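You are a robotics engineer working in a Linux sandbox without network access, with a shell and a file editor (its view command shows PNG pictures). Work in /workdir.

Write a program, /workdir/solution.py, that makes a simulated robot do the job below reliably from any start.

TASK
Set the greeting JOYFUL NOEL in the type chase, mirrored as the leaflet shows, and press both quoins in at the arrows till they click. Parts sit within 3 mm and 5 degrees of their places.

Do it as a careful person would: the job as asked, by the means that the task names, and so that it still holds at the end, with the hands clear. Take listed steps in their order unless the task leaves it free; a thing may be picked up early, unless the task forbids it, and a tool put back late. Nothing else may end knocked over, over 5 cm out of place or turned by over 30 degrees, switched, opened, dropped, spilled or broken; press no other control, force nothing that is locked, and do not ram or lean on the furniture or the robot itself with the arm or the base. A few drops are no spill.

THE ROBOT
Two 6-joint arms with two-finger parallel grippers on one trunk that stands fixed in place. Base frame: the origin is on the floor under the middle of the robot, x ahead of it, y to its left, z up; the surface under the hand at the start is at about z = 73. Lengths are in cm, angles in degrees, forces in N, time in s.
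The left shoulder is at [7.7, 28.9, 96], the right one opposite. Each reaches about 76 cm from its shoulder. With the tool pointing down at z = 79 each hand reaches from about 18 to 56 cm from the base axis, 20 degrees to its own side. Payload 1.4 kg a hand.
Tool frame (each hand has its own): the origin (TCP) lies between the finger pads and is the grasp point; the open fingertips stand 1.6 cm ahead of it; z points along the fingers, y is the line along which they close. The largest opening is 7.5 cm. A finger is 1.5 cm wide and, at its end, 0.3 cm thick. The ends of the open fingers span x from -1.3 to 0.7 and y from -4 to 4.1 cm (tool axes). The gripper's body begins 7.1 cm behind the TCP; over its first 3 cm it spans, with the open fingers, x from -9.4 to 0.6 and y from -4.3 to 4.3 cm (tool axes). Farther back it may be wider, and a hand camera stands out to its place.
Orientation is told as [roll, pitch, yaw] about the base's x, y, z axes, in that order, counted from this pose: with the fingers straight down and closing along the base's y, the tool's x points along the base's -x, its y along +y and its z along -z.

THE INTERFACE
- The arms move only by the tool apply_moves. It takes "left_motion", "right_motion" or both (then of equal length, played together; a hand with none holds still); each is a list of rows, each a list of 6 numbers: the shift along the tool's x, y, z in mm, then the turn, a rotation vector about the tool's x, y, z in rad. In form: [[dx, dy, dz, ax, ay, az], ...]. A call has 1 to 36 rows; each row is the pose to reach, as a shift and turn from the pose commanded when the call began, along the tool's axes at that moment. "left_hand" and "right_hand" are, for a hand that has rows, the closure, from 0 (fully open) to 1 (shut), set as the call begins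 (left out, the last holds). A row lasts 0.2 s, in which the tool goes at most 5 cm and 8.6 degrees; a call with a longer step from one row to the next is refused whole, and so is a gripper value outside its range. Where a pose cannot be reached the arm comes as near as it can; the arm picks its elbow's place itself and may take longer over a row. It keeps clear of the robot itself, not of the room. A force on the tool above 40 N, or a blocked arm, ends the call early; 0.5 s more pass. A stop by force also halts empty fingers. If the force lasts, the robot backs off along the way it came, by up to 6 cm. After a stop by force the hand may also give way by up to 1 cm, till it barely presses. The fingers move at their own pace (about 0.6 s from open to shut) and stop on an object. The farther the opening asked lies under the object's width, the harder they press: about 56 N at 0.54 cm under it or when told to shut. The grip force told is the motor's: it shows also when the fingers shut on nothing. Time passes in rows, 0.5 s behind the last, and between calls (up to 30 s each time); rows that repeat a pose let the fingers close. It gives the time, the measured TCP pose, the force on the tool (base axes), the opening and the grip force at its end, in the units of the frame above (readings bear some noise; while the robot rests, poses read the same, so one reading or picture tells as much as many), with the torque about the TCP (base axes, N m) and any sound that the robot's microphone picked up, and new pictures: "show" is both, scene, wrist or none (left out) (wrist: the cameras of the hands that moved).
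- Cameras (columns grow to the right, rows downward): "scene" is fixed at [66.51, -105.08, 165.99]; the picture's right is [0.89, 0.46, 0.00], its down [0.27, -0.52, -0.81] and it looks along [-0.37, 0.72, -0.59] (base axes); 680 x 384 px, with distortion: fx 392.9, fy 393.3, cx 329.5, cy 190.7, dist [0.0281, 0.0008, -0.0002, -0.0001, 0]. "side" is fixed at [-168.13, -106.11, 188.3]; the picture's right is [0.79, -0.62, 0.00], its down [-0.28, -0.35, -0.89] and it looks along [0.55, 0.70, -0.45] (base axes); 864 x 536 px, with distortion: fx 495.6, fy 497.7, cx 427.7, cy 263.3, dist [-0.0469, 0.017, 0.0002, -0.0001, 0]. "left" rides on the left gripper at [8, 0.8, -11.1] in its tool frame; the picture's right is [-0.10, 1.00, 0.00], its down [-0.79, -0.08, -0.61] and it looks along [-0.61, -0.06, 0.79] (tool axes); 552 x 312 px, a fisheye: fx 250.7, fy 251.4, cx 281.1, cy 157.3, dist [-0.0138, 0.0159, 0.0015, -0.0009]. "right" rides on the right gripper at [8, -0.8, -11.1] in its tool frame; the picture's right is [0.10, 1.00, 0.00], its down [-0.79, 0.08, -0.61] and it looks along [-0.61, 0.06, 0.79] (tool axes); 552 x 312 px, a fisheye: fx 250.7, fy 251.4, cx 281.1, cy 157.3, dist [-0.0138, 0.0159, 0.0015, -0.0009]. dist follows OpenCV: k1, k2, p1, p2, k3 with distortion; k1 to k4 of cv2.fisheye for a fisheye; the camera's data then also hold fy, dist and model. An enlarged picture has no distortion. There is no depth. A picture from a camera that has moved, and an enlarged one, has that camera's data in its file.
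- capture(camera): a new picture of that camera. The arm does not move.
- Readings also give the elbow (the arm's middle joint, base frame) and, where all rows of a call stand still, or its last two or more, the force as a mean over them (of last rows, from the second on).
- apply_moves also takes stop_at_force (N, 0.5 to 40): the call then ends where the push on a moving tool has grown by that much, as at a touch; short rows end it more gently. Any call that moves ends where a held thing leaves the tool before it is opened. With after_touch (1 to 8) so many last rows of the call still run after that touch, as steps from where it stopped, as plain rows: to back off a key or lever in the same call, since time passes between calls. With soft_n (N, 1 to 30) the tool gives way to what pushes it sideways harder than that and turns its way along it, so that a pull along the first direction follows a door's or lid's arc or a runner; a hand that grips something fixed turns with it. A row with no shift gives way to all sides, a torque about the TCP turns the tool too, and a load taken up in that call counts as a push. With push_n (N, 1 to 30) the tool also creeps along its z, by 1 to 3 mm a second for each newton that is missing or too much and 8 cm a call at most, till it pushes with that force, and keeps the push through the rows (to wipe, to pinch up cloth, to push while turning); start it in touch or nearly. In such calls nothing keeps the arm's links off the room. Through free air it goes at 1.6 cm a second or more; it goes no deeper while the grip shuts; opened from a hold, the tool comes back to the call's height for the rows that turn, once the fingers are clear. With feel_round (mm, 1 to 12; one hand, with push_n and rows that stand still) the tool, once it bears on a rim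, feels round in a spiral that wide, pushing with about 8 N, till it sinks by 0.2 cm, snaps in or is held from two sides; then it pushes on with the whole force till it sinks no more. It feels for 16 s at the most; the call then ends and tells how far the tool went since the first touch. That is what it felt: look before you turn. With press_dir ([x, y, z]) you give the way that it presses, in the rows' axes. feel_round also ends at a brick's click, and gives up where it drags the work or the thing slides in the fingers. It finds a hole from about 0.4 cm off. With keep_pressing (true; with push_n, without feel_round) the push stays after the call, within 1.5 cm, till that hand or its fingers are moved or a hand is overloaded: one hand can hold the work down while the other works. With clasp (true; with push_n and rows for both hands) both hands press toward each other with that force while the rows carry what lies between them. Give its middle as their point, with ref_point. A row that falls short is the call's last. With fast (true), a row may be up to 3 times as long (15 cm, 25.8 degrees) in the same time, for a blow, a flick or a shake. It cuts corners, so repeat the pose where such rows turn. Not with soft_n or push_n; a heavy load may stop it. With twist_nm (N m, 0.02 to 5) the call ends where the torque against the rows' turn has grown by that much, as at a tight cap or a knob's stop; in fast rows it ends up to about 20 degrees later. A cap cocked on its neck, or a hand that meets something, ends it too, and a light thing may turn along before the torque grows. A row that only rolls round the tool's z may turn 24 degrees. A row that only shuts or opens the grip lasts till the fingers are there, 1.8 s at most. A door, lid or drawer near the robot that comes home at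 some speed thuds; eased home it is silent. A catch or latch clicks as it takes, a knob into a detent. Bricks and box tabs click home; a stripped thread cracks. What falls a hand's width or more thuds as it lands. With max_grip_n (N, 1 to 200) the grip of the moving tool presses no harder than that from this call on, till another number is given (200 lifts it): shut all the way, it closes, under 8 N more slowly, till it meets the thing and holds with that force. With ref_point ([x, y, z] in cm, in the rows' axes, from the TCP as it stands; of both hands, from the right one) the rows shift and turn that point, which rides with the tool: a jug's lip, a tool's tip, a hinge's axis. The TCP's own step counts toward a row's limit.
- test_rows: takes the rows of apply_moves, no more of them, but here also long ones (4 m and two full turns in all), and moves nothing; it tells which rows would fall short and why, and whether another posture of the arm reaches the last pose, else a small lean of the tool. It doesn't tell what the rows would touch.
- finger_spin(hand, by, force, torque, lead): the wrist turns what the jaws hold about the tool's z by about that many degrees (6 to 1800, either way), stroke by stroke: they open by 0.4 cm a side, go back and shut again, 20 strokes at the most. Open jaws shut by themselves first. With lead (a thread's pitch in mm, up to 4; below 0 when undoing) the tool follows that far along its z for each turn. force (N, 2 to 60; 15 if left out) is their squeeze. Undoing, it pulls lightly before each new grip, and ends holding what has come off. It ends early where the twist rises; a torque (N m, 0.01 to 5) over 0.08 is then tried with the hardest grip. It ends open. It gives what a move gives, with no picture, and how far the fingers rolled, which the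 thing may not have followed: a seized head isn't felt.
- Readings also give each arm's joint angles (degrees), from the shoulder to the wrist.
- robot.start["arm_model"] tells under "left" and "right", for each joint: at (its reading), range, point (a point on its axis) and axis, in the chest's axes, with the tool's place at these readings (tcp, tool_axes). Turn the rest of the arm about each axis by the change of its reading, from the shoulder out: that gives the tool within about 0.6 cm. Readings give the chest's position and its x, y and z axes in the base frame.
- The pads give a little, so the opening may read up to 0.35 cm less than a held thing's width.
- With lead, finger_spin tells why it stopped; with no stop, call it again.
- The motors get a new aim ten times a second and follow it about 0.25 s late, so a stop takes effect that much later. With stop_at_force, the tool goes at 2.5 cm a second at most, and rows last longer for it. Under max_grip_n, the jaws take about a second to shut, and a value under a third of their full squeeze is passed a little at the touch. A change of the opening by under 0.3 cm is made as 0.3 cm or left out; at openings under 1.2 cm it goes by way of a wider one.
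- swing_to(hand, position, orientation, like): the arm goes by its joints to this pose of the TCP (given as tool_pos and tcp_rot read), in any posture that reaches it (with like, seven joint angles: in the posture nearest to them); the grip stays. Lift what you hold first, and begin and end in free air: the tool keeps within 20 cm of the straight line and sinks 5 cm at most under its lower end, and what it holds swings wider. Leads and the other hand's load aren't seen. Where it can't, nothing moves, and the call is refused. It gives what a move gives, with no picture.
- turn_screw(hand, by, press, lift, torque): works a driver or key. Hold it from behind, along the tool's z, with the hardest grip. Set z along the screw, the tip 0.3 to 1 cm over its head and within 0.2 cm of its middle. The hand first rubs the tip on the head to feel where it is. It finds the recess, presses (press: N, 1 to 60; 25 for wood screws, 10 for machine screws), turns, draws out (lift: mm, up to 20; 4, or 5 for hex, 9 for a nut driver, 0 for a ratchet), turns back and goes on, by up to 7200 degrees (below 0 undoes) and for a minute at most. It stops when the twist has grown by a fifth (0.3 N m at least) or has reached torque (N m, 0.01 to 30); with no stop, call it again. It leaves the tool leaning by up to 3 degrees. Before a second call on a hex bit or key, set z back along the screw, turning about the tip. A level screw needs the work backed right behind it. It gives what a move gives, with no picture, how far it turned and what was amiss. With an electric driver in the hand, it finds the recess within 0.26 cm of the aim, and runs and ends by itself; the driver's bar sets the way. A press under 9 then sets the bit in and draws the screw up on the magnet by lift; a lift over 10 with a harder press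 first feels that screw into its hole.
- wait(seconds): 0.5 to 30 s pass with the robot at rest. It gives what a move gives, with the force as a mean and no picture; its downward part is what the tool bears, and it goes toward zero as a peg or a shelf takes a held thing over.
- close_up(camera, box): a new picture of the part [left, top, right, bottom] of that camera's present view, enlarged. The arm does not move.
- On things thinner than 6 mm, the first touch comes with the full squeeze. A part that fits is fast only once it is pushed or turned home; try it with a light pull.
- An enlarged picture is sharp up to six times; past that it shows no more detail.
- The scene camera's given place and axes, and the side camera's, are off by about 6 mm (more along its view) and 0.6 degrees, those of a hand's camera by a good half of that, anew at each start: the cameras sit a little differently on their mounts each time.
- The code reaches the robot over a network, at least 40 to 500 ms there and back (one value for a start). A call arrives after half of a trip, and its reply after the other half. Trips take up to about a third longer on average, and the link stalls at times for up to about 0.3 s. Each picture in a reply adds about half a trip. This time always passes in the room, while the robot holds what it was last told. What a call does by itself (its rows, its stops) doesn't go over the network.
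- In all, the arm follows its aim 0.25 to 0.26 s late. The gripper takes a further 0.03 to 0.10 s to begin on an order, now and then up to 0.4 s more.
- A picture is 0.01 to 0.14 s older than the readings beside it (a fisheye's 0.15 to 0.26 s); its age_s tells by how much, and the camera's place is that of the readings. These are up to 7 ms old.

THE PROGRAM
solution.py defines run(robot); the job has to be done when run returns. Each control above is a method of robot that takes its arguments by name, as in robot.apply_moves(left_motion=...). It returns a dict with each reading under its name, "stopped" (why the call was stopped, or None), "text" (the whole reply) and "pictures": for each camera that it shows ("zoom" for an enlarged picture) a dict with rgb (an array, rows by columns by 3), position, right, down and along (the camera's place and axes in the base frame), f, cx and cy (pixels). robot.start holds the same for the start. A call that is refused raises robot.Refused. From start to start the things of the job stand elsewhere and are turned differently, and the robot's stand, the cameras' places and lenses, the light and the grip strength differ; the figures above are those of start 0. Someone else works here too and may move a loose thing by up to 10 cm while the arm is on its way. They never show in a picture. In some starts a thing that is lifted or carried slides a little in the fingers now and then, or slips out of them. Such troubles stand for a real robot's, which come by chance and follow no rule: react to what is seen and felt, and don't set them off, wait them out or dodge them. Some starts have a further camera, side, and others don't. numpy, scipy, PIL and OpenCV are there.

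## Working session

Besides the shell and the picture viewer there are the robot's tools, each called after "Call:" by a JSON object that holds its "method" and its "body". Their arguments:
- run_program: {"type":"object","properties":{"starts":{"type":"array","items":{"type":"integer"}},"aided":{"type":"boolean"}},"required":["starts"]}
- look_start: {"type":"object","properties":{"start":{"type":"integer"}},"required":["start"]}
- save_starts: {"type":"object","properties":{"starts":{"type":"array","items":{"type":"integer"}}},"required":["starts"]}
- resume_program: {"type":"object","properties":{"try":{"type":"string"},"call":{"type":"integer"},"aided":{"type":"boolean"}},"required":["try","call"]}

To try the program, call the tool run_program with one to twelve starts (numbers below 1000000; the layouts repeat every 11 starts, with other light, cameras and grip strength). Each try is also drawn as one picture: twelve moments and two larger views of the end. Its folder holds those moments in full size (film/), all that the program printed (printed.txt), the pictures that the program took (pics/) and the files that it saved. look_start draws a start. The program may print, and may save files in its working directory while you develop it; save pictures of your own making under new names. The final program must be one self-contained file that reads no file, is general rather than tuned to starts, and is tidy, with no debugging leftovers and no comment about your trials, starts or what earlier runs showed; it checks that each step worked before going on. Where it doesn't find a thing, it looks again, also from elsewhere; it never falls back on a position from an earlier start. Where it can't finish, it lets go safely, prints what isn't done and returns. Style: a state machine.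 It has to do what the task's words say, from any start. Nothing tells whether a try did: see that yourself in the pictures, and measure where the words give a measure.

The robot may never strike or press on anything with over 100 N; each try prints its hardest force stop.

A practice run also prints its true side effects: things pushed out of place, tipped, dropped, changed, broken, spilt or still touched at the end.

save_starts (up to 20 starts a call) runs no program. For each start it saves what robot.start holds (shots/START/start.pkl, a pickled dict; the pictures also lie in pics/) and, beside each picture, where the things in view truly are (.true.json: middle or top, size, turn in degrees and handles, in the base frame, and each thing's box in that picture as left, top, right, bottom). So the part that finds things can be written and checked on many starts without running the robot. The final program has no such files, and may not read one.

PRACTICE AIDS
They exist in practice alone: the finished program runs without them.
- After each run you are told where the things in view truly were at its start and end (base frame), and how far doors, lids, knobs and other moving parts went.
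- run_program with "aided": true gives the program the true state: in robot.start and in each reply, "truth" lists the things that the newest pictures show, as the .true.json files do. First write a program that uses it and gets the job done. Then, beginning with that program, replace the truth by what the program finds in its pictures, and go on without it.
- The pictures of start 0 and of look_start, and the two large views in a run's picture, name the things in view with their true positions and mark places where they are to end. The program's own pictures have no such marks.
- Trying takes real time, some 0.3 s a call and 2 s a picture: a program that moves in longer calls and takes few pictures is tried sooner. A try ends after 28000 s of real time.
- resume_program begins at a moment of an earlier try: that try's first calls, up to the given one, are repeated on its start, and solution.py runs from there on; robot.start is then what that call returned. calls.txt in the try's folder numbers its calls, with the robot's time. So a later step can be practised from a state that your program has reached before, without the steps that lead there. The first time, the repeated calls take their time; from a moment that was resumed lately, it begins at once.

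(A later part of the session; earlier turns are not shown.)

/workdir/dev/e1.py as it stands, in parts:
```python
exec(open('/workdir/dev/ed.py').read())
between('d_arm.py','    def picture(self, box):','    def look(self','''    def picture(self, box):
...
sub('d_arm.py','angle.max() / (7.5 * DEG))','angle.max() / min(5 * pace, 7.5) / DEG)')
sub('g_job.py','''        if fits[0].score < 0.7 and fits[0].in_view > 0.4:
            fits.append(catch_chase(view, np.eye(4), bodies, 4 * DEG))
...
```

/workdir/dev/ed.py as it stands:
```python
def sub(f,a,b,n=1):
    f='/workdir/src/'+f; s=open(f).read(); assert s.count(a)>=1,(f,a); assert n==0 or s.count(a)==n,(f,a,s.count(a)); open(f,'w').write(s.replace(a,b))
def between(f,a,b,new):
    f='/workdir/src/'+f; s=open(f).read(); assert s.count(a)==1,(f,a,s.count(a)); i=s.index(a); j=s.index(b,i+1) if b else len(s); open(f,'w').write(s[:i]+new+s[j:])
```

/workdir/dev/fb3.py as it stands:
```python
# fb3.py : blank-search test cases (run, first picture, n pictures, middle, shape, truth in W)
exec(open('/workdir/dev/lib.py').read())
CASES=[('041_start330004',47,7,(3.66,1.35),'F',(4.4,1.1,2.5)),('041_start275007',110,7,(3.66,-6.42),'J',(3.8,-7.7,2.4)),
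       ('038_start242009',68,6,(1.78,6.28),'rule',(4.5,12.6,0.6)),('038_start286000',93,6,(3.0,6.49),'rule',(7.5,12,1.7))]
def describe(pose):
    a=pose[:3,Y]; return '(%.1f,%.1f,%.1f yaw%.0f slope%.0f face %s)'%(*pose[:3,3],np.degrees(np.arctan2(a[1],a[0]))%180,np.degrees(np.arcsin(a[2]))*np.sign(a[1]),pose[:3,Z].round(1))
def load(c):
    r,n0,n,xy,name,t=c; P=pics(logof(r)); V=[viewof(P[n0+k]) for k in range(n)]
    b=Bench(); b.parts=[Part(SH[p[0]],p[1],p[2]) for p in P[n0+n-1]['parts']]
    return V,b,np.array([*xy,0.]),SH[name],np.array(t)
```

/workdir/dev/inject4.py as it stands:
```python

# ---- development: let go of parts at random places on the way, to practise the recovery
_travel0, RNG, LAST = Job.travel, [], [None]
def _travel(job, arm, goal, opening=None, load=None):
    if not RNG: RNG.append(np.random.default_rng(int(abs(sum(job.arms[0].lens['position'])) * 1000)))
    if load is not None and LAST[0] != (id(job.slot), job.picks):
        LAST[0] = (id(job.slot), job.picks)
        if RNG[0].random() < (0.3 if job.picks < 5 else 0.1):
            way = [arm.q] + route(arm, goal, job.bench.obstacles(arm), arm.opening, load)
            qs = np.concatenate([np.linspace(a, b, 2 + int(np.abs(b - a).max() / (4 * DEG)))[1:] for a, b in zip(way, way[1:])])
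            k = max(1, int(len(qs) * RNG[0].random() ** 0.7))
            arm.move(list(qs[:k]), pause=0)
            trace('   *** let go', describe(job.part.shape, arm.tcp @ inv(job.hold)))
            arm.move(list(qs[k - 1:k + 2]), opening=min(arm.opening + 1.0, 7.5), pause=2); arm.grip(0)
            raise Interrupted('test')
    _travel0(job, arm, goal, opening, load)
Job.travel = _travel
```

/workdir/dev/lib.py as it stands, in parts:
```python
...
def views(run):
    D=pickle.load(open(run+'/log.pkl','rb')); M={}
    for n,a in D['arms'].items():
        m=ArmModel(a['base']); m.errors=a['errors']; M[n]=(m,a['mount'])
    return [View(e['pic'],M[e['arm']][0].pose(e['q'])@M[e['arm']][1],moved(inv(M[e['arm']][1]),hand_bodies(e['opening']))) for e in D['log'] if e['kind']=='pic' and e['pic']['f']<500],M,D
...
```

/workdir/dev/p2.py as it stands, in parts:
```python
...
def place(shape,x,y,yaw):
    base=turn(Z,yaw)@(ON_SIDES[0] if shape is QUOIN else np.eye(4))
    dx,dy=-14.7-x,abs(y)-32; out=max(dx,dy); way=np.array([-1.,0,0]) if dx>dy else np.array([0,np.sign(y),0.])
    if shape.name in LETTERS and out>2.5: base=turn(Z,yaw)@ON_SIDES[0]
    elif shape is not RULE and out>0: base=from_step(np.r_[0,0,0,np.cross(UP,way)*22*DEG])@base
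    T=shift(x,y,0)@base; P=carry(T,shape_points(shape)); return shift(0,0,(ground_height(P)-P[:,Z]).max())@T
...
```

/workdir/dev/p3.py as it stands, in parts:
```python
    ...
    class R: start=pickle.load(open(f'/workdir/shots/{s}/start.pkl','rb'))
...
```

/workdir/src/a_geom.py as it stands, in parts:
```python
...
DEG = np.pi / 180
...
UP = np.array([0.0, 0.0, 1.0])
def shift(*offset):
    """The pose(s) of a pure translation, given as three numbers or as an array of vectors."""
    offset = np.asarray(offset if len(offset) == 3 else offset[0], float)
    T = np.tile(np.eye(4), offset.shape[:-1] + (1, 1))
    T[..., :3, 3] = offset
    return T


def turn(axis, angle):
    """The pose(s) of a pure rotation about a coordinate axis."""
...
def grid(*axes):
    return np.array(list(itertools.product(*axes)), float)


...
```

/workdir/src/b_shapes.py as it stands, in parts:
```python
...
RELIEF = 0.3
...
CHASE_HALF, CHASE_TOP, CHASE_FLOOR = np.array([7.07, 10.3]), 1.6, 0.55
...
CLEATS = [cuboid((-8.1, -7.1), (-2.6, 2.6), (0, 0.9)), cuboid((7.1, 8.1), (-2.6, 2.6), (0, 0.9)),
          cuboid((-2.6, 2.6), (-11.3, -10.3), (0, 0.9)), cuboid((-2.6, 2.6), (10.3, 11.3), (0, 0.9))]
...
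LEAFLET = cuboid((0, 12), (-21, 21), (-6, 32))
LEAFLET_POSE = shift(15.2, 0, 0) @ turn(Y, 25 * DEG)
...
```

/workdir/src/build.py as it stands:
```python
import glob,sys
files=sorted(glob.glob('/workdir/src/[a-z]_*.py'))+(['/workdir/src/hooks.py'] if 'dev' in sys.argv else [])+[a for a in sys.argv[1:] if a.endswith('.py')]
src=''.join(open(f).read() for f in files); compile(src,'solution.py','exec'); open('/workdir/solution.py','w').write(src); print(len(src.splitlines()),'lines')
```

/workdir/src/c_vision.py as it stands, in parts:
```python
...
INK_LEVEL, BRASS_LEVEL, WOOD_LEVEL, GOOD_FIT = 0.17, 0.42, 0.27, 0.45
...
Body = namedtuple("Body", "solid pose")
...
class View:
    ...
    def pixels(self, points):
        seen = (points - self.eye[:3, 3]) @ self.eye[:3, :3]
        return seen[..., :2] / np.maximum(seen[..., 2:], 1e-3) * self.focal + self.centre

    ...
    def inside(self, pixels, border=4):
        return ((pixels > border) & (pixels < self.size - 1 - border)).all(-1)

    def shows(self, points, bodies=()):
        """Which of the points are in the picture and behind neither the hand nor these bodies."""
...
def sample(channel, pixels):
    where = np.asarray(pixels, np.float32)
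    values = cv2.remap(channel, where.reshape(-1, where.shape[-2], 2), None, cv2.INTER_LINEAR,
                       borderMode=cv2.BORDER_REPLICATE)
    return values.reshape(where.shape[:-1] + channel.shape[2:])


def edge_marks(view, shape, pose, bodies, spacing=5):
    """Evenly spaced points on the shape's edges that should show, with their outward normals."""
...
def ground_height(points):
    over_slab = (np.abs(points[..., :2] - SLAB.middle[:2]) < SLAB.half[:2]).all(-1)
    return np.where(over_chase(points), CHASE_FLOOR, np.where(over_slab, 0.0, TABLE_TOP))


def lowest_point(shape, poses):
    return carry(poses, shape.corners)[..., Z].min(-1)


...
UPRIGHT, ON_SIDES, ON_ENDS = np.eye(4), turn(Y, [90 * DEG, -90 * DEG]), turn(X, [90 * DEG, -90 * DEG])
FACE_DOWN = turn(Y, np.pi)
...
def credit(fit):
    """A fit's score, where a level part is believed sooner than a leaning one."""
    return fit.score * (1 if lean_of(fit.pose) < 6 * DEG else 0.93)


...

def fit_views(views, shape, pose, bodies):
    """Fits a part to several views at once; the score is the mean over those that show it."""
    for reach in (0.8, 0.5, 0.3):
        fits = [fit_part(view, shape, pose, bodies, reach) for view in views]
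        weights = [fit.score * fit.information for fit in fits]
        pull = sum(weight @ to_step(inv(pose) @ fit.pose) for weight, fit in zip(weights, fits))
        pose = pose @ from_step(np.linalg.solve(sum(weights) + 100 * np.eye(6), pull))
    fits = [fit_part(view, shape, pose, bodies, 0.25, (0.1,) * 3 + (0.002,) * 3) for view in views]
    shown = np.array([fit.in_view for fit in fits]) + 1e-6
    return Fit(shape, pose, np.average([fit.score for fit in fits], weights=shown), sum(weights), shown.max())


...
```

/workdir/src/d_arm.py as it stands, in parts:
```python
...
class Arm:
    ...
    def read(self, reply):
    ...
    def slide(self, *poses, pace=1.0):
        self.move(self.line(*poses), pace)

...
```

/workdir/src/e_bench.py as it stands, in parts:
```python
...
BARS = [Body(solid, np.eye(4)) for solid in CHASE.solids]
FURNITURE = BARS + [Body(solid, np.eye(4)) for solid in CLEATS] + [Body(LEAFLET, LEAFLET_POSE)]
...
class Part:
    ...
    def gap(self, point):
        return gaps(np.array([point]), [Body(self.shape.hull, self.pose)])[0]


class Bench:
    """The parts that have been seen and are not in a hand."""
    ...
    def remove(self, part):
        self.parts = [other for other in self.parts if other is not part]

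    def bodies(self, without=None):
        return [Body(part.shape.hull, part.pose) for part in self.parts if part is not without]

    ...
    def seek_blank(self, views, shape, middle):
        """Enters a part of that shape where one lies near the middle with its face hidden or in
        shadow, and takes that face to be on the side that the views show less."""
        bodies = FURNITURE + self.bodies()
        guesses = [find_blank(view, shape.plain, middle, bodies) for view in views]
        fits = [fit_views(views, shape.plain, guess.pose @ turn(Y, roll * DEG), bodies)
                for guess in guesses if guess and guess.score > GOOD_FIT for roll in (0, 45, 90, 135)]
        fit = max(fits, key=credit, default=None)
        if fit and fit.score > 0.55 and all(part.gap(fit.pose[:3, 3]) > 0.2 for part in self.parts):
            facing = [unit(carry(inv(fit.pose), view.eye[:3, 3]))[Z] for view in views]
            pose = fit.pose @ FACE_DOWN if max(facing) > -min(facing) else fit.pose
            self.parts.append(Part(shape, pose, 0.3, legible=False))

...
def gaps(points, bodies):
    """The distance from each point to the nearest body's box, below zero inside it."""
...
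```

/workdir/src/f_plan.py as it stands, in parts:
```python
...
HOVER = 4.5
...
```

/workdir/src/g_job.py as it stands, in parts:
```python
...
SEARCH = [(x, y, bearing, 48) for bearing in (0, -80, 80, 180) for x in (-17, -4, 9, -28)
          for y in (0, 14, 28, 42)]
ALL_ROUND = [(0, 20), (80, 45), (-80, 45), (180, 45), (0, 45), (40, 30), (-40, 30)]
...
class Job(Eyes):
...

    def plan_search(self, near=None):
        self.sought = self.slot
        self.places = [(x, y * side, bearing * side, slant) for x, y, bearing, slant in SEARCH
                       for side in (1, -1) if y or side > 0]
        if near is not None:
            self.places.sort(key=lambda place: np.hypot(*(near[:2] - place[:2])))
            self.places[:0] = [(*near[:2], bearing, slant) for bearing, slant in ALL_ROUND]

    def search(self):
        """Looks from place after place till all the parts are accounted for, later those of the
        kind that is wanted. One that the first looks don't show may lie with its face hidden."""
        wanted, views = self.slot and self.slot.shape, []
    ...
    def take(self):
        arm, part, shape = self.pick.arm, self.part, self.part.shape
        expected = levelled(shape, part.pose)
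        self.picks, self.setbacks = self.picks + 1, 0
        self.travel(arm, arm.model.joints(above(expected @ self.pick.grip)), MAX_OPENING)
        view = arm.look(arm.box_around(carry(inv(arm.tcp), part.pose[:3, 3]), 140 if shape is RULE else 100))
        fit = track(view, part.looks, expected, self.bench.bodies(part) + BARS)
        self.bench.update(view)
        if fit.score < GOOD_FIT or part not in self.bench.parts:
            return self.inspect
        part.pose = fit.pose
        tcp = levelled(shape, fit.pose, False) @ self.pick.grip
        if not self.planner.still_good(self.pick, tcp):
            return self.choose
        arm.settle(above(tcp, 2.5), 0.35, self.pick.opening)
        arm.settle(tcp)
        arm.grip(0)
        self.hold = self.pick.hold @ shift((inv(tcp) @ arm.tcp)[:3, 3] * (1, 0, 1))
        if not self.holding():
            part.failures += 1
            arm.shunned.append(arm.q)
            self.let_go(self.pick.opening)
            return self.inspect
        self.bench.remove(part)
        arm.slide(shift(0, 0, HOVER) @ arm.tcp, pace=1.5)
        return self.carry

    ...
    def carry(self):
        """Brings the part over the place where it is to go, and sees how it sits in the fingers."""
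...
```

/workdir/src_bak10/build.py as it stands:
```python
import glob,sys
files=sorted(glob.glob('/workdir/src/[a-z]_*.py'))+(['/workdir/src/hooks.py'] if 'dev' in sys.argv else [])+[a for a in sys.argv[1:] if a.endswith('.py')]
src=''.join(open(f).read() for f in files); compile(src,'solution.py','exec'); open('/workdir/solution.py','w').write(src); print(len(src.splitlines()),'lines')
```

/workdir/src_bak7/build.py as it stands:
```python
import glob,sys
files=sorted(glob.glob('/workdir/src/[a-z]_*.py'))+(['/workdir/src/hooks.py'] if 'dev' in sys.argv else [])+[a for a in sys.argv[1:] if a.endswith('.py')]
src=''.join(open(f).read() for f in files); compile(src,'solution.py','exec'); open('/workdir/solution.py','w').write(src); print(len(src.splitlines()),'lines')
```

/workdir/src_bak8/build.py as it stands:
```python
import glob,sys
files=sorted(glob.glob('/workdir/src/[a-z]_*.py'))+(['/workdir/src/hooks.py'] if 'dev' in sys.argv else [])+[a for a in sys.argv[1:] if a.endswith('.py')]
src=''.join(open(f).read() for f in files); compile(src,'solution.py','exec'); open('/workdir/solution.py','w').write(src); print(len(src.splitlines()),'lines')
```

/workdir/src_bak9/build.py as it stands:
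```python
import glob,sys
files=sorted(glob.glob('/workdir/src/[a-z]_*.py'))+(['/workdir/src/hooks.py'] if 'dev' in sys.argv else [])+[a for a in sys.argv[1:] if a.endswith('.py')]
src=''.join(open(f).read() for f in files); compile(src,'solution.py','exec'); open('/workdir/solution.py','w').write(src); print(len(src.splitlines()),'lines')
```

View /workdir/dev/m.png

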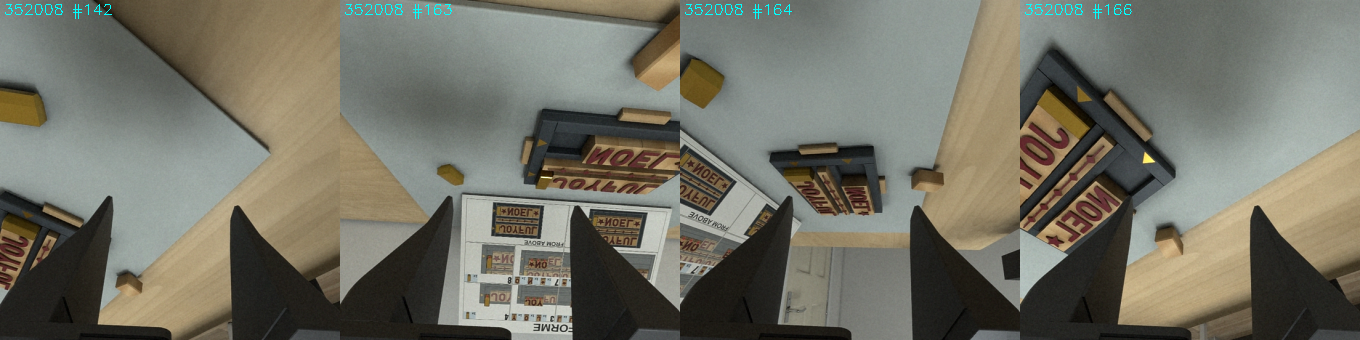

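```bash
cd /workdir; for a in 041_start308001:316 041_start319002:331 041_start341006:356 041_start341006:436 038_start297005:333 038_start275007:279 033_start1101:20 033_start1101:124; do r=${a%:*}; n=${a#*:}; echo $r $(sed -n ${n}p runs/$r/trace.txt) "->" $(tail -n +$((n+3)) runs/$r/trace.txt | grep -m1 "^TAKE" | cut -c1-60); done; nproc
```

```text
041_start308001 LOST t1226 #103 star(-10.78,-17.38,7.13|-40 t22) 1.06 -> TAKE t1277 #109 star(-9.22,-20.67,1.53|-52 t90) right 3.6 (-
041_start319002 LOST t1072 #109 E(-6.77,2.14,8.07|-110 t5) 1.00 -> TAKE t1122 #115 E(-12.71,2.97,1.34|100 t179) left 3.9 (-12.6
041_start341006 LOST t1270 #122 E(-17.78,9.08,6.77|-83 t45) 1.15 -> TAKE t1315 #128 E(-18.84,6.97,0.44|32 t179) left 3.6 (-18.6,
041_start341006 LOST t1548 #149 N(-3.66,-3.39,1.55|-90 t0) 0.04 -> TAKE t1607 #155 N(0.08,-1.95,4.11|84 t180) right 3.5 (0.1,-1
038_start297005 LOST t1214 #105 N(-2.73,5.64,8.77|-108 t14) 1.09 -> TAKE t1270 #111 N(-2.22,13.68,0.77|-82 t174) left 3.9 (-2.2,
038_start275007 LOST t1231 #107 J(3.66,-6.61,1.55|-90 t0) 0.04 -> TAKE t1489 #134 J(4.49,-7.20,2.44|56 t155) left 5.9 (4.5,-7.
033_start1101 LOST t266 #4 U(-24.64,-22.23,3.74|90 t180) 0.60 -> TAKE t298 #10 U(-26.29,-19.85,0.66|91 t179) right 3.8 (-26.3
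033_start1101 LOST t562 #27 F(-20.26,25.94,3.74|-180 t180) 0.60 -> TAKE t596 #33 F(-22.20,27.69,0.17|3 t171) left 5.8 (-22.2,27
2
```

```bash
cd /workdir; python - <<'E'
import re
s=open('dev/fb3.py').read()
s=s.replace("(7.5,12,1.7))]","""(7.5,12,1.7)),
 ('041_start308001',104,5,(-10.78,-17.38),'star',(-9.2,-20.7,1.5)),('041_start319002',110,5,(-6.77,2.14),'E',(-12.7,3,1.3)),
 ('041_start341006',123,5,(-17.78,9.08),'E',(-18.84,6.97,.44)),('041_start341006',150,5,(-3.66,-3.39),'N',(0.08,-1.95,4.1)),
 ('038_start297005',106,5,(-2.73,5.64),'N',(-2.3,13.6,1.3)),('038_start275007',108,7,(3.66,-6.61),'J',(4.4,-7.2,2.4)),
 ('033_start1101',5,5,(-24.64,-22.23),'U',(-26.3,-19.85,.5)),('033_start1101',28,5,(-20.26,25.94),'F',(-22.2,27.8,.3)),
 ('038_start286000',100,5,(-4,-14),'O',None),('041_start352008',132,7,(-1.25,-34.95),'star',None),('041_start352008',160,7,(9,-14),'star',None),
 ('041_start352008',163,5,(-17,-2),'star',(-14.3,-2.6,1.3))]""").replace("np.array(t)","t and np.array(t)")
open('dev/fb3.py','w').write(s)
E
cat > /tmp/new.py <<'E'
def bare_edges(view, bodies):
    """The structure tensor of the edges of bare wood, apart from those of the bodies."""
    light = np.log(view.colour + 10)
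    down, right = np.gradient(light, axis=(0, 1))
    tensor = cv2.GaussianBlur(np.stack([right ** 2, 2 * right * down, down ** 2], -1).mean(2), (0, 0), 2.0)
    wood = cv2.dilate(np.uint8(light[..., 0] - light[..., 2] > WOOD_LEVEL), np.ones((11, 11)))
    for solid, pose in bodies:
        if view.inside(view.pixels(carry(pose, solid.corners))).any():
            outline = cv2.convexHull(np.int32(view.pixels(carry(pose, solid.corners)).clip(-3000, 3000)))
            cv2.polylines(cv2.fillConvexPoly(wood, outline, 0), [outline], True, 0, 8)
    return tensor * wood[..., None]


def blank_guesses(views, shape, middle, bodies):
    places = grid(*[np.arange(-9, 9.1, 0.5)] * 2, (0,)) + middle
    places = places[gaps(places + UP, [Body(LEAFLET, LEAFLET_POSE)]) > 1]
    places[:, Z] = ground_height(places)
    for height in (CHASE_TOP, CHASE_FLOOR + 2 * shape.half[Z] + RELIEF):
        places[gaps(places + UP, BARS + bodies) < 0.9, Z] = height
    yaws = turn(Z, np.arange(0, np.pi, 0.33 / shape.half[Y]))
    poses = np.concatenate([yaws @ rest for rest in (FACE_DOWN, ON_SIDES[0], ON_ENDS[0])])
    poses = shift(-np.outer(lowest_point(shape, poses), UP)) @ poses
    scores = np.zeros((len(poses), len(places)))
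    for view in views:
        tensor, shown = bare_edges(view, bodies), view.shows(places + UP)
        for pose, row in zip(poses, scores):
            marks = edge_marks(view, shape, shift(middle) @ pose, (), 7)
            if shown.any() and len(marks.points) > 8:
                u, v = marks.normals.T
                around = sample(tensor, view.pixels(carry(pose, marks.points) + places[shown, None]))
                across, along = ((around * np.c_[a * a, a * b, b * b]).sum(-1) for a, b in ((u, v), (-v, u)))
                row[shown] += ((across - along) / (across + along + 0.01 ** 2)).mean(1)
    best = np.argsort(-scores.max(1))[:NB]
    return shift(places[scores[best].argmax(1)]) @ poses[best]
NB=8
def find_blank(views, shape, middle, bodies):
    fits=[fit_views(views, shape, pose, bodies+BARS) for pose in blank_guesses(views, shape, middle, bodies)]
    fit=max(fits,key=credit); log=[fit.score]
    for _ in range(3):
        if fit.score>0.7: break
        tries=[fit_views(views, shape, fit.pose@turn(axis,a*DEG), bodies+BARS) for axis in (X,Y,Z) for a in ((-25,25) if axis==Y or shape.half[Y]<5 else (-4,4))]+[fit_views(views,shape,fit.pose@turn(Y,90*DEG),bodies+BARS)]
        new=max(tries,key=credit); log.append(new.score)
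        if credit(new)<credit(fit)+.01: break
        fit=new
    return fit,log
E
cat > /tmp/t.py <<'E'
exec(open('/workdir/dev/fb3.py').read()); exec(open('/tmp/new.py').read())
for c in CASES[int(sys.argv[1])::2]:
    V,b,mid,sh,t=load(c); V=V[:5]; t0=time.time()
    f,log=find_blank(V,sh.plain,mid,FURNITURE[len(BARS):-1]+b.bodies())
    print(c[0],c[1],c[4],'%.0fs'%(time.time()-t0),describe(f.pose),np.round(log,2),'err',None if t is None else np.linalg.norm(f.pose[:3,3]-t).round(1),flush=True)
E
python src/build.py dev >/dev/null; (python /tmp/t.py 0 > /tmp/o0 2>&1 &  python /tmp/t.py 1 > /tmp/o1 2>&1; wait); cat /tmp/o0 /tmp/o1
```

```text
041_start330004 47 F 7s (4.4,1.0,2.5 yaw24 slope20 face [-0.4  0.9 -0.1]) [0.62 0.68 0.68] err 0.1
038_start242009 68 rule 17s (4.6,12.5,0.5 yaw167 slope0 face [ 0.2  1.  -0. ]) [0.81] err 0.2
041_start308001 104 star 4s (-9.2,-20.8,1.5 yaw39 slope-0 face [-0.6  0.8  0. ]) [0.74] err 0.1
041_start341006 123 E 6s (-18.8,6.9,0.5 yaw122 slope1 face [ 0.  0. -1.]) [0.7 0.7] err 0.1
038_start297005 106 N 5s (-2.2,13.4,1.3 yaw7 slope-0 face [-0. -0. -1.]) [0.65 0.65] err 0.2
033_start1101 5 U 5s (-26.3,-19.9,0.7 yaw1 slope0 face [ 0.  0. -1.]) [0.69 0.71] err 0.2
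038_start286000 100 O 3s (-6.0,-22.0,1.2 yaw24 slope6 face [-0.4  0.9  0.2]) [0.11 0.15 0.15] err None
041_start352008 160 star 3s (14.1,-12.2,1.3 yaw95 slope1 face [ 0.1  0.  -1. ]) [0.32 0.37 0.33] err None
041_start275007 110 J 5s (3.8,-7.7,2.6 yaw155 slope-19 face [ 0.1 -0.5 -0.8]) [0.65 0.76] err 0.2
038_start286000 93 rule 22s (7.4,12.5,1.9 yaw110 slope-6 face [0.7 0.3 0.6]) [0.28 0.56 0.62 0.69] err 0.5
041_start319002 110 E 4s (-12.5,3.0,1.4 yaw10 slope-0 face [-0. -0. -1.]) [0.76] err 0.2
041_start341006 150 N 5s (-0.2,1.1,4.2 yaw90 slope1 face [ 1.  -0.   0.1]) [0.35 0.36] err 3.1
038_start275007 108 J 4s (4.4,-7.3,2.5 yaw145 slope-30 face [ 0.4 -0.3 -0.9]) [0.75] err 0.1
033_start1101 28 F 5s (-22.0,28.1,0.5 yaw92 slope1 face [ 0.  0. -1.]) [0.59 0.6 ] err 0.4
041_start352008 132 star 5s (-1.2,-33.5,1.1 yaw90 slope-88 face [-0. -1. -0.]) [0.11 0.11] err None
041_start352008 163 star 2s (-14.4,-2.6,1.4 yaw159 slope1 face [-0.  0. -1.]) [0.75] err 0.1
```

```bash
cd /workdir; cat > /tmp/e.py <<'E'
exec(open('/workdir/dev/ed.py').read())
s=open('/workdir/src/c_vision.py').read()
a=s.index('def find_blank('); b=s.index('def fit_views(')
s=s[:a]+'''def wood_edges(view, bodies):
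    """The structure tensor of the edges of bare wood, apart from those that the bodies cover."""
    light = np.log(view.colour + 10)
    down, right = np.gradient(light, axis=(0, 1))
    tensor = cv2.GaussianBlur(np.stack([right ** 2, 2 * right * down, down ** 2], -1).mean(2), (0, 0), 2.0)
    wood = cv2.dilate(np.uint8(light[..., 0] - light[..., 2] > WOOD_LEVEL), np.ones((11, 11)))
    for solid, pose in bodies:
        corners = view.pixels(carry(pose, solid.corners))
        if view.inside(corners).any():
            outline = cv2.convexHull(np.int32(corners.clip(-3000, 3000)))
            cv2.polylines(cv2.fillConvexPoly(wood, outline, 0), [outline], True, 0, 8)
    return tensor * wood[..., None]


def blank_guesses(views, shape, places, ignored):
    """The level poses at these places whose edges best run along edges of wood in all the views."""
    yaws = turn(Z, np.arange(0, np.pi, 0.33 / shape.half[Y]))
    poses = np.concatenate([yaws @ rest for rest in (FACE_DOWN, ON_SIDES[0], ON_ENDS[0])])
    poses = shift(-np.outer(lowest_point(shape, poses), UP)) @ poses
    scores = np.zeros((len(poses), len(places)))
    for view in views:
        tensor, shown = wood_edges(view, ignored), view.shows(places + UP)
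        for pose, row in zip(poses, scores) if shown.any() else ():
            marks = edge_marks(view, shape, shift(places[shown].mean(0)) @ pose, (), 7)
            if len(marks.points) > 8:
                u, v = marks.normals.T
                around = sample(tensor, view.pixels(carry(pose, marks.points) + places[shown, None]))
                across, along = ((around * np.c_[a * a, a * b, b * b]).sum(-1) for a, b in ((u, v), (-v, u)))
                row[shown] += ((across - along) / (across + along + 0.01 ** 2)).mean(1)
    best = np.argsort(-scores.max(1))[:6]
    return shift(places[scores[best].argmax(1)]) @ poses[best]


def find_blank(views, shape, places, bodies):
    """The best fit, by the edges of bare wood alone, of a part that lies or leans at one of the places."""
    swing = 25 if shape.half[Y] < 5 else 4
    tilts = np.concatenate([turn(axis, np.array(angles) * DEG) for axis, angles
                            in ((X, (-swing, swing)), (Y, (-25, 25, 90)), (Z, (-swing, swing)))])
    guesses = np.concatenate([blank_guesses(views, shape, places, ignored) for ignored in (bodies, ())])
    fits = []
    for _ in range(4):
        fits += [fit_views(views, shape, pose, bodies) for pose in guesses]
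        best = max(fits, key=credit)
        if best.score > 0.7 or all(fit is not best for fit in fits[-len(guesses):]):
            break
        guesses = best.pose @ tilts
    return best


'''+s[b:]
open('/workdir/src/c_vision.py','w').write(s)
s=open('/workdir/src/e_bench.py').read()
a=s.index('        bodies = FURNITURE + self.bodies()\n'); b=s.index('            facing = [')
s=s[:a]+'''        places = grid(*[np.arange(-9, 9.1, 0.5)] * 2, (0,)) + middle
        places[:, Z] = ground_height(places)
        for height in (CHASE_TOP, CHASE_FLOOR + 2 * shape.half[Z] + RELIEF):
            places[gaps(places + UP, BARS + self.bodies()) < 0.9, Z] = height
        places = places[gaps(places + UP, [Body(LEAFLET, LEAFLET_POSE)]) > 1]
        if not len(places):
            return
        fit = find_blank(views, shape.plain, places, [Body(solid, np.eye(4)) for solid in CLEATS] + self.bodies())
        if fit.score > 0.52 and all(part.gap(fit.pose[:3, 3]) > 0.2 for part in self.parts):
'''+s[b:]
open('/workdir/src/e_bench.py','w').write(s)
E
python /tmp/e.py; python src/build.py dev > /dev/null
cat > dev/fb4.py <<'E'
# fb4.py 0|1 : Bench.seek_blank on every other test case
exec(open('/workdir/dev/fb3.py').read())
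_fb=find_blank; R=[]
def find_blank(*a): R.append(_fb(*a)); return R[-1]
for c in CASES[int(sys.argv[1])::2]:
    V,b,mid,sh,t=load(c); V=V[:5]; t0=time.time(); n=len(b.parts)
    b.seek_blank(V,sh,mid); f=R[-1]
    print(c[0],c[1],c[4],'%.0fs'%(time.time()-t0),describe(b.parts[-1].pose) if len(b.parts)>n else '-','%.2f'%f.score,'err',None if t is None else np.linalg.norm(f.pose[:3,3]-t).round(1),flush=True)
E
(python dev/fb4.py 0 > /tmp/o0 2>&1 &  python dev/fb4.py 1 > /tmp/o1 2>&1; wait); cat /tmp/o0 /tmp/o1
```

```text
041_start330004 47 F 8s (4.3,1.0,2.5 yaw24 slope19 face [ 0.4 -0.9  0.1]) 0.69 err 0.1
038_start242009 68 rule 32s (4.6,12.5,0.5 yaw167 slope0 face [0.2 1.  0. ]) 0.81 err 0.1
041_start308001 104 star 6s (-9.2,-20.8,1.5 yaw39 slope-0 face [ 0.6 -0.8 -0. ]) 0.74 err 0.1
041_start341006 123 E 8s (-18.8,7.0,0.5 yaw122 slope-0 face [ 0.  0. -1.]) 0.70 err 0.0
038_start297005 106 N 10s (-2.2,13.4,1.3 yaw7 slope-0 face [ 0. -0. -1.]) 0.65 err 0.2
033_start1101 5 U 8s (-26.3,-19.9,0.7 yaw1 slope0 face [ 0.  0. -1.]) 0.71 err 0.2
038_start286000 100 O 8s - 0.26 err None
041_start352008 160 star 4s - 0.47 err None
041_start275007 110 J 8s (3.8,-7.7,2.6 yaw155 slope-19 face [ 0.1 -0.5 -0.8]) 0.75 err 0.2
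038_start286000 93 rule 39s (7.4,12.4,2.0 yaw110 slope-6 face [-0.7 -0.3 -0.6]) 0.68 err 0.5
041_start319002 110 E 7s (-12.5,3.0,1.4 yaw10 slope-0 face [-0. -0. -1.]) 0.76 err 0.2
041_start341006 150 N 8s - 0.50 err 0.2
038_start275007 108 J 10s (4.4,-7.3,2.5 yaw145 slope-30 face [ 0.4 -0.3 -0.9]) 0.76 err 0.1
033_start1101 28 F 9s (-22.0,28.1,0.5 yaw92 slope0 face [-0.  0. -1.]) 0.60 err 0.4
041_start352008 132 star 8s - 0.11 err None
041_start352008 163 star 4s (-14.4,-2.6,1.4 yaw159 slope1 face [-0.  0. -1.]) 0.75 err 0.1
```

```bash
cd /workdir; cat > /tmp/e.py <<'E'
exec(open('/workdir/dev/ed.py').read())
sub('e_bench.py','Body(LEAFLET, LEAFLET_POSE)]) > 1]','Body(LEAFLET, LEAFLET_POSE)]) > 2]')
sub('e_bench.py','fit.score > 0.52','fit.score > 0.48')
sub('g_job.py','''    def plan_search(self, near=None):
        self.sought = self.slot
        self.places = [(x, y * side, bearing * side, slant) for x, y, bearing, slant in SEARCH
                       for side in (1, -1) if y or side > 0]
        if near is not None:
            self.places.sort(key=lambda place: np.hypot(*(near[:2] - place[:2])))
            self.places[:0] = [(*near[:2], bearing, slant) for bearing, slant in ALL_ROUND]
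''','''    def plan_search(self, near=None):
        """Lists where to look, from the place where a part was lost outward. A search that has
        not yet brought its part into the fingers goes on after a look round that place."""
        if self.sought is not self.slot or self.slot is None:
            self.places = [(x, y * side, bearing * side, slant) for x, y, bearing, slant in SEARCH
                           for side in (1, -1) if y or side > 0]
            self.places.sort(key=lambda place: 0 if near is None else np.hypot(*(near[:2] - place[:2])))
        if near is not None:
            self.places[:0] = [(*near[:2], bearing, slant) for bearing, slant in ALL_ROUND]
        self.sought = self.slot
''')
sub('g_job.py','''        self.bench.remove(part)
        arm.slide(shift(0, 0, HOVER) @ arm.tcp, pace=1.5)''','''        self.bench.remove(part)
        self.sought = None
        arm.slide(shift(0, 0, HOVER) @ arm.tcp, pace=1.5)''')
E
python /tmp/e.py; python src/build.py dev > /dev/null; (python dev/fb4.py 0 > /tmp/o0 2>&1 &  python dev/fb4.py 1 > /tmp/o1 2>&1; wait); cat /tmp/o0 /tmp/o1 | awk '{print $1,$3,$(NF-2),$NF}' | tr '\n' ';'; grep -n -E " 3(6[5-9]|7[0-2])\.[0-9] s" runs/041_start330004/calls.txt;  grep -n -E " 110[0-9]\.[0-9] s" runs/041_start275007/calls.txt; grep -n -E " 140[0-7]\.[0-9] s" runs/041_start352008/calls.txt
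```

```text
041_start330004 F 0.69 0.1;038_start242009 rule 0.81 0.1;041_start308001 star 0.74 0.1;041_start341006 E 0.70 0.0;038_start297005 N 0.65 0.2;033_start1101 U 0.71 0.2;038_start286000 O 0.26 None;041_start352008 star 0.47 None;041_start275007 J 0.75 0.2;038_start286000 rule 0.68 0.5;041_start319002 E 0.76 0.2;041_start341006 N 0.50 0.2;038_start275007 J 0.76 0.1;033_start1101 F 0.60 0.4;041_start352008 star 0.11 None;041_start352008 star 0.75 0.1;195:195 365.2 s wait
196:196 365.3 s close_up
197:197 369.6 s apply_moves
198:198 370.7 s wait
199:199 370.8 s close_up
501:501 1100.0 s apply_moves
502:502 1101.4 s wait
503:503 1101.7 s close_up
504:504 1107.2 s apply_moves
505:505 1108.7 s wait
506:506 1109.0 s close_up
679:679 1405.1 s apply_moves
680:680 1406.3 s wait
681:681 1406.5 s close_up
```

```bash
cd /workdir; python src/build.py dev dev/inject4.py; python -c "import ast;ast.parse(open('solution.py').read())"; rm -rf src_bak11; cp -r src src_bak11
```

```text
2220 lines
```

Call:
{"method": "run_program", "body": {"starts": [275007,330004,352008,363000,374005,385009], "aided": true}}

```text
start 275007: the program ran to its end; ended at 2406 s after 1074 calls; force stops 0; side effects: none; picture: runs/042_start275007/film.png
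truly, at the start (base frame, cm): letter j type block middle [44.9, 41.6, 74.7], turned 38.0 degrees; letter o type block middle [41.5, -25.2, 74.7], turned -130.0 degrees; letter y type block middle [36.8, 20.3, 74.3], turned 153.0 degrees; letter f type block middle [39.8, 6.2, 75.1], turned 71.0 degrees; letter u type block middle [58.3, -25.9, 74.5], turned 75.0 degrees; letter l type block middle [56.2, 27.2, 75.1], turned -35.0 degrees; star type block middle [65.4, -25.1, 74.8], turned -30.0 degrees; letter n type block middle [54.0, 21.4, 75.1], turned 104.0 degrees; letter o type block middle [65.6, 4.7, 75.1], turned 61.0 degrees; letter e type block middle [46.2, 28.4, 75.1], turned 154.0 degrees; letter l type block middle [42.9, -17.0, 75.1], turned -162.0 degrees; star type block middle [53.3, 39.0, 75.1], turned 83.0 degrees; ornament rule middle [65.0, 38.1, 75.1], turned 125.0 degrees; brass quoin middle [61.8, -8.6, 74.7], turned 125.0 degrees; brass quoin middle [68.6, -19.0, 74.7], turned -17.0 degrees; type chase middle [54.7, 8.0, 74.7], turned -90.0 degrees
truly, at the end (base frame, cm): letter j type block middle [58.2, 2.4, 75.6], turned -91.0 degrees; letter o type block middle [51.0, 7.7, 75.6], turned -90.0 degrees; letter y type block middle [58.3, 7.6, 75.6], turned -90.0 degrees; letter f type block middle [58.3, 10.2, 75.6], turned -90.0 degrees; letter u type block middle [58.3, 12.8, 75.6], turned -90.0 degrees; letter l type block middle [58.3, 15.4, 75.6], turned -90.0 degrees; star type block middle [51.0, 2.5, 75.6], turned -90.0 degrees; letter n type block middle [51.0, 5.1, 75.6], turned 90.0 degrees; letter o type block middle [58.3, 5.0, 75.6], turned 90.0 degrees; letter e type block middle [51.1, 10.3, 75.6], turned -90.0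 degrees; letter l type block middle [51.0, 12.8, 75.6], turned -90.0 degrees; star type block middle [51.0, 15.4, 75.6], turned -90.0 degrees; ornament rule middle [54.7, 8.0, 75.6], turned 90.0 degrees; brass quoin middle [51.0, 0.2, 75.7], turned 90.0 degrees; brass quoin middle [58.3, 0.2, 75.7], turned -90.0 degrees
The forme is set and locked.

start 330004: the program ran to its end; ended at 1351 s after 690 calls; force stops 0; side effects: none; picture: runs/042_start330004/film.png
truly, at the start (base frame, cm): letter j type block middle [51.0, 32.7, 74.3], turned 95.0 degrees; letter o type block middle [41.3, -14.1, 75.1], turned 90.0 degrees; letter y type block middle [43.0, 15.4, 75.1], turned 73.0 degrees; letter f type block middle [66.0, -21.4, 75.1], turned -157.0 degrees; letter u type block middle [38.9, -25.2, 74.9], turned -125.0 degrees; letter l type block middle [65.7, -4.8, 75.1], turned -144.0 degrees; star type block middle [55.4, -15.2, 75.1], turned -96.0 degrees; letter n type block middle [49.1, 23.1, 75.1], turned -56.0 degrees; letter o type block middle [43.1, -31.4, 75.1], turned 127.0 degrees; letter e type block middle [55.2, 13.0, 75.1], turned 23.0 degrees; letter l type block middle [39.9, -2.1, 75.1], turned -21.0 degrees; star type block middle [43.9, 4.4, 75.1], turned -40.0 degrees; ornament rule middle [60.7, 20.5, 75.1], turned -90.0 degrees; brass quoin middle [57.8, -23.0, 74.7], turned 148.0 degrees; brass quoin middle [58.1, -33.6, 74.7], turned -74.0 degrees; type chase middle [54.7, -2.0, 74.7], turned -90.0 degrees
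truly, at the end (base frame, cm): letter j type block middle [58.4, -7.5, 75.6], turned -90.0 degrees; letter o type block middle [58.4, -4.9, 75.6], turned 90.0 degrees; letter y type block middle [58.4, -2.4, 75.6], turned -90.0 degrees; letter f type block middle [58.4, 0.2, 75.6], turned -90.0 degrees; letter u type block middle [58.4, 2.8, 75.6], turned -90.0 degrees; letter l type block middle [51.1, 2.8, 75.6], turned -90.0 degrees; star type block middle [51.1, -7.5, 75.6], turned -90.0 degrees; letter n type block middle [51.1, -4.9, 75.6], turned -90.0 degrees; letter o type block middle [51.1, -2.4, 75.6], turned 90.0 degrees; letter e type block middle [51.1, 0.2, 75.6], turned -90.0 degrees; letter l type block middle [58.4, 5.4, 75.6], turned -90.0 degrees; star type block middle [51.1, 5.4, 75.6], turned -90.0 degrees; ornament rule middle [54.7, -1.9, 75.6], turned -90.0 degrees; brass quoin middle [51.1, -9.8, 75.7], turned -90.0 degrees; brass quoin middle [58.4, -9.8, 75.7], turned -90.0 degrees
The forme is set and locked.

start 352008: the program ran to its end; ended at 1597 s after 769 calls; force stops 0; side effects: none; picture: runs/042_start352008/film.png
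truly, at the start (base frame, cm): letter j type block middle [43.2, 29.1, 75.1], turned 150.0 degrees; letter o type block middle [39.0, -22.3, 74.9], turned -81.0 degrees; letter y type block middle [40.7, 34.6, 75.1], turned -95.0 degrees; letter f type block middle [67.9, -21.3, 75.1], turned -22.0 degrees; letter u type block middle [39.1, -14.8, 74.9], turned 70.0 degrees; letter l type block middle [49.0, 33.8, 75.1], turned 102.0 degrees; star type block middle [51.3, -25.0, 74.8], turned 28.0 degrees; letter n type block middle [45.1, 39.8, 75.1], turned -93.0 degrees; letter o type block middle [41.6, -1.2, 75.1], turned -104.0 degrees; letter e type block middle [38.6, 5.0, 74.7], turned 84.0 degrees; letter l type block middle [60.1, -24.7, 74.9], turned 130.0 degrees; star type block middle [66.0, 27.8, 75.1], turned 92.0 degrees; ornament rule middle [64.2, 36.1, 75.1], turned -18.0 degrees; brass quoin middle [66.2, -4.0, 74.7], turned 48.0 degrees; brass quoin middle [62.2, -13.8, 74.7], turned -64.0 degrees
truly, at the end (base frame, cm): letter j type block middle [58.3, 2.4, 75.6], turned -91.0 degrees; letter o type block middle [51.1, 7.7, 75.6], turned -90.0 degrees; letter y type block middle [58.3, 7.7, 75.6], turned -90.0 degrees; letter f type block middle [58.3, 10.3, 75.6], turned -90.0 degrees; letter u type block middle [58.4, 12.9, 75.6], turned -90.0 degrees; letter l type block middle [58.4, 15.4, 75.6], turned -90.0 degrees; star type block middle [51.1, 15.4, 75.6], turned -90.0 degrees; letter n type block middle [51.1, 5.1, 75.6], turned -90.0 degrees; letter o type block middle [58.3, 5.1, 75.6], turned -90.0 degrees; letter e type block middle [51.1, 10.3, 75.6], turned -90.0 degrees; letter l type block middle [51.1, 12.8, 75.6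], turned -90.0 degrees; star type block middle [51.1, 2.5, 75.6], turned -90.0 degrees; ornament rule middle [54.7, 8.0, 75.6], turned -90.0 degrees; brass quoin middle [51.1, 0.2, 75.7], turned 90.0 degrees; brass quoin middle [58.4, 0.2, 75.6], turned -89.0 degrees
The forme is set and locked.

start 363000: the program ran to its end; ended at 1528 s after 775 calls; force stops 0; side effects: none; picture: runs/042_start363000/film.png
truly, at the start (base frame, cm): letter j type block middle [55.9, 11.5, 75.1], turned 15.0 degrees; letter o type block middle [66.3, -7.5, 75.1], turned -19.0 degrees; letter y type block middle [44.9, 13.9, 75.1], turned -12.0 degrees; letter f type block middle [39.0, -23.2, 74.9], turned -116.0 degrees; letter u type block middle [52.2, -22.5, 75.1], turned -54.0 degrees; letter l type block middle [65.5, 16.6, 75.1], turned 4.0 degrees; star type block middle [64.1, -22.3, 75.1], turned -122.0 degrees; letter n type block middle [38.8, 8.2, 74.8], turned 98.0 degrees; letter o type block middle [65.5, 1.5, 75.1], turned 7.0 degrees; letter e type block middle [43.9, 0.2, 75.1], turned 120.0 degrees; letter l type block middle [44.6, -30.1, 75.1], turned 0.0 degrees; star type block middle [42.3, -5.4, 75.1], turned -138.0 degrees; ornament rule middle [56.7, 24.5, 75.1], turned -22.0 degrees; brass quoin middle [58.1, -27.9, 74.7], turned 53.0 degrees; brass quoin middle [65.3, -34.1, 74.7], turned -22.0 degrees
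truly, at the end (base frame, cm): letter j type block middle [58.4, -12.5, 75.6], turned -90.0 degrees; letter o type block middle [58.4, -9.9, 75.6], turned 90.0 degrees; letter y type block middle [58.4, -7.4, 75.6], turned -90.0 degrees; letter f type block middle [58.4, -4.8, 75.6], turned -90.0 degrees; letter u type block middle [58.4, -2.2, 75.6], turned -90.0 degrees; letter l type block middle [51.1, -2.2, 75.6], turned -90.0 degrees; star type block middle [51.1, -12.6, 75.6], turned -88.0 degrees; letter n type block middle [51.0, -9.9, 75.6], turned 90.0 degrees; letter o type block middle [51.1, -7.3, 75.6], turned 90.0 degrees; letter e type block middle [51.1, -4.8, 75.6], turned -90.0 degrees; letter l type block middle [58.4, 0.4, 75.6], turned -90.0 degrees; star type block middle [51.0, 0.4, 75.6], turned -90.0 degrees; ornament rule middle [54.8, -7.0, 75.6], turned -90.0 degrees; brass quoin middle [58.4, -14.8, 75.7], turned -91.0 degrees; brass quoin middle [51.1, -14.8, 75.7], turned -91.0 degrees
The forme is set and locked.

start 374005: the program ran to its end; ended at 2363 s after 1156 calls; force stops 0; side effects: none; picture: runs/042_start374005/film.png
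truly, at the start (base frame, cm): letter j type block middle [40.6, 14.1, 75.1], turned -154.0 degrees; letter o type block middle [40.8, -29.2, 75.1], turned -5.0 degrees; letter y type block middle [41.9, -1.0, 75.1], turned -34.0 degrees; letter f type block middle [39.9, -13.0, 75.1], turned 58.0 degrees; letter u type block middle [67.2, -29.4, 75.1], turned -4.0 degrees; letter l type block middle [41.6, -21.5, 75.1], turned 82.0 degrees; star type block middle [55.6, -36.2, 75.1], turned -77.0 degrees; letter n type block middle [40.4, 22.1, 75.1], turned -176.0 degrees; letter o type block middle [40.2, -36.7, 75.1], turned -96.0 degrees; letter e type block middle [42.8, 5.8, 75.1], turned 13.0 degrees; letter l type block middle [67.5, -36.5, 75.1], turned 148.0 degrees; star type block middle [52.2, 23.1, 75.1], turned -86.0 degrees; ornament rule middle [62.6, 13.5, 75.1], turned 62.0 degrees; brass quoin middle [65.0, -21.7, 74.7], turned 165.0 degrees; brass quoin middle [60.6, -39.8, 74.4], turned -90.0 degrees; type chase middle [54.7, -7.0, 74.7], turned -90.0 degrees
truly, at the end (base frame, cm): letter j type block middle [58.4, -12.5, 75.6], turned -90.0 degrees; letter o type block middle [51.1, -7.3, 75.6], turned 90.0 degrees; letter y type block middle [58.4, -7.3, 75.6], turned -90.0 degrees; letter f type block middle [58.4, -4.7, 75.6], turned -90.0 degrees; letter u type block middle [58.4, -2.1, 75.6], turned -90.0 degrees; letter l type block middle [51.1, -2.1, 75.6], turned -90.0 degrees; star type block middle [51.1, 0.4, 75.6], turned -90.0 degrees; letter n type block middle [51.1, -9.9, 75.6], turned -90.0 degrees; letter o type block middle [58.4, -9.9, 75.6], turned -90.0 degrees; letter e type block middle [51.1, -4.7, 75.6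], turned -90.0 degrees; letter l type block middle [58.3, 0.4, 75.6], turned -90.0 degrees; star type block middle [51.1, -12.5, 75.6], turned -90.0 degrees; ornament rule middle [54.7, -6.9, 75.6], turned 90.0 degrees; brass quoin middle [58.4, -14.8, 75.7], turned -89.0 degrees; brass quoin middle [49.9, -12.5, 77.9], turned -53.0 degrees
Not done: quoin (near row)

start 385009: the program ran to its end; ended at 1521 s after 592 calls; force stops 0; side effects: none; picture: runs/042_start385009/film.png
truly, at the start (base frame, cm): letter j type block middle [45.1, 20.0, 75.1], turned 8.0 degrees; letter o type block middle [68.1, -28.0, 75.1], turned 15.0 degrees; letter y type block middle [55.4, 26.5, 75.1], turned -164.0 degrees; letter f type block middle [54.3, -26.5, 75.1], turned 151.0 degrees; letter u type block middle [66.3, 2.5, 75.1], turned -115.0 degrees; letter l type block middle [40.4, 29.4, 75.1], turned 10.0 degrees; star type block middle [42.6, -36.9, 74.3], turned -151.0 degrees; letter n type block middle [53.6, 15.4, 75.1], turned 30.0 degrees; letter o type block middle [39.0, -25.4, 74.9], turned -71.0 degrees; letter e type block middle [40.3, 7.5, 75.1], turned -166.0 degrees; letter l type block middle [44.0, 1.6, 75.1], turned 67.0 degrees; star type block middle [39.1, 20.5, 74.9], turned -149.0 degrees; ornament rule middle [62.4, 18.2, 75.1], turned 68.0 degrees; brass quoin middle [65.1, -11.2, 74.7], turned -25.0 degrees; brass quoin middle [67.8, -19.0, 74.7], turned 176.0 degrees; type chase middle [54.7, -2.0, 74.7], turned -90.0 degrees
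truly, at the end (base frame, cm): letter j type block middle [58.4, -7.6, 75.6], turned -90.0 degrees; letter o type block middle [68.1, -28.0, 75.1], turned 15.0 degrees; letter y type block middle [58.4, -2.4, 75.6], turned -90.0 degrees; letter f type block middle [58.4, 0.2, 75.6], turned -90.0 degrees; letter u type block middle [58.4, 2.8, 75.6], turned -90.0 degrees; letter l type block middle [58.4, 5.4, 75.6], turned -90.0 degrees; star type block middle [42.6, -36.9, 74.3], turned -151.0 degrees; letter n type block middle [53.6, 15.4, 75.1], turned 30.0 degrees; letter o type block middle [58.3, -5.0, 75.6], turned -90.0 degrees; letter e type block middle [40.3, 7.5, 75.1], turned -166.0 degrees; letter l type block middle [44.0, 1.6, 75.1], turned 67.0 degrees; star type block middle [39.0, 20.5, 74.9], turned -150.0 degrees; ornament rule middle [33.1, -6.0, 81.6], turned 150.0 degrees; brass quoin middle [58.3, -9.9, 75.7], turned 90.0 degrees; brass quoin middle [67.8, -19.0, 74.7], turned 176.0 degrees
Not done: rule (middle row), star (near row), L (near row), E (near row), O (near row), N (near row), star (near row), quoin (near row)
```

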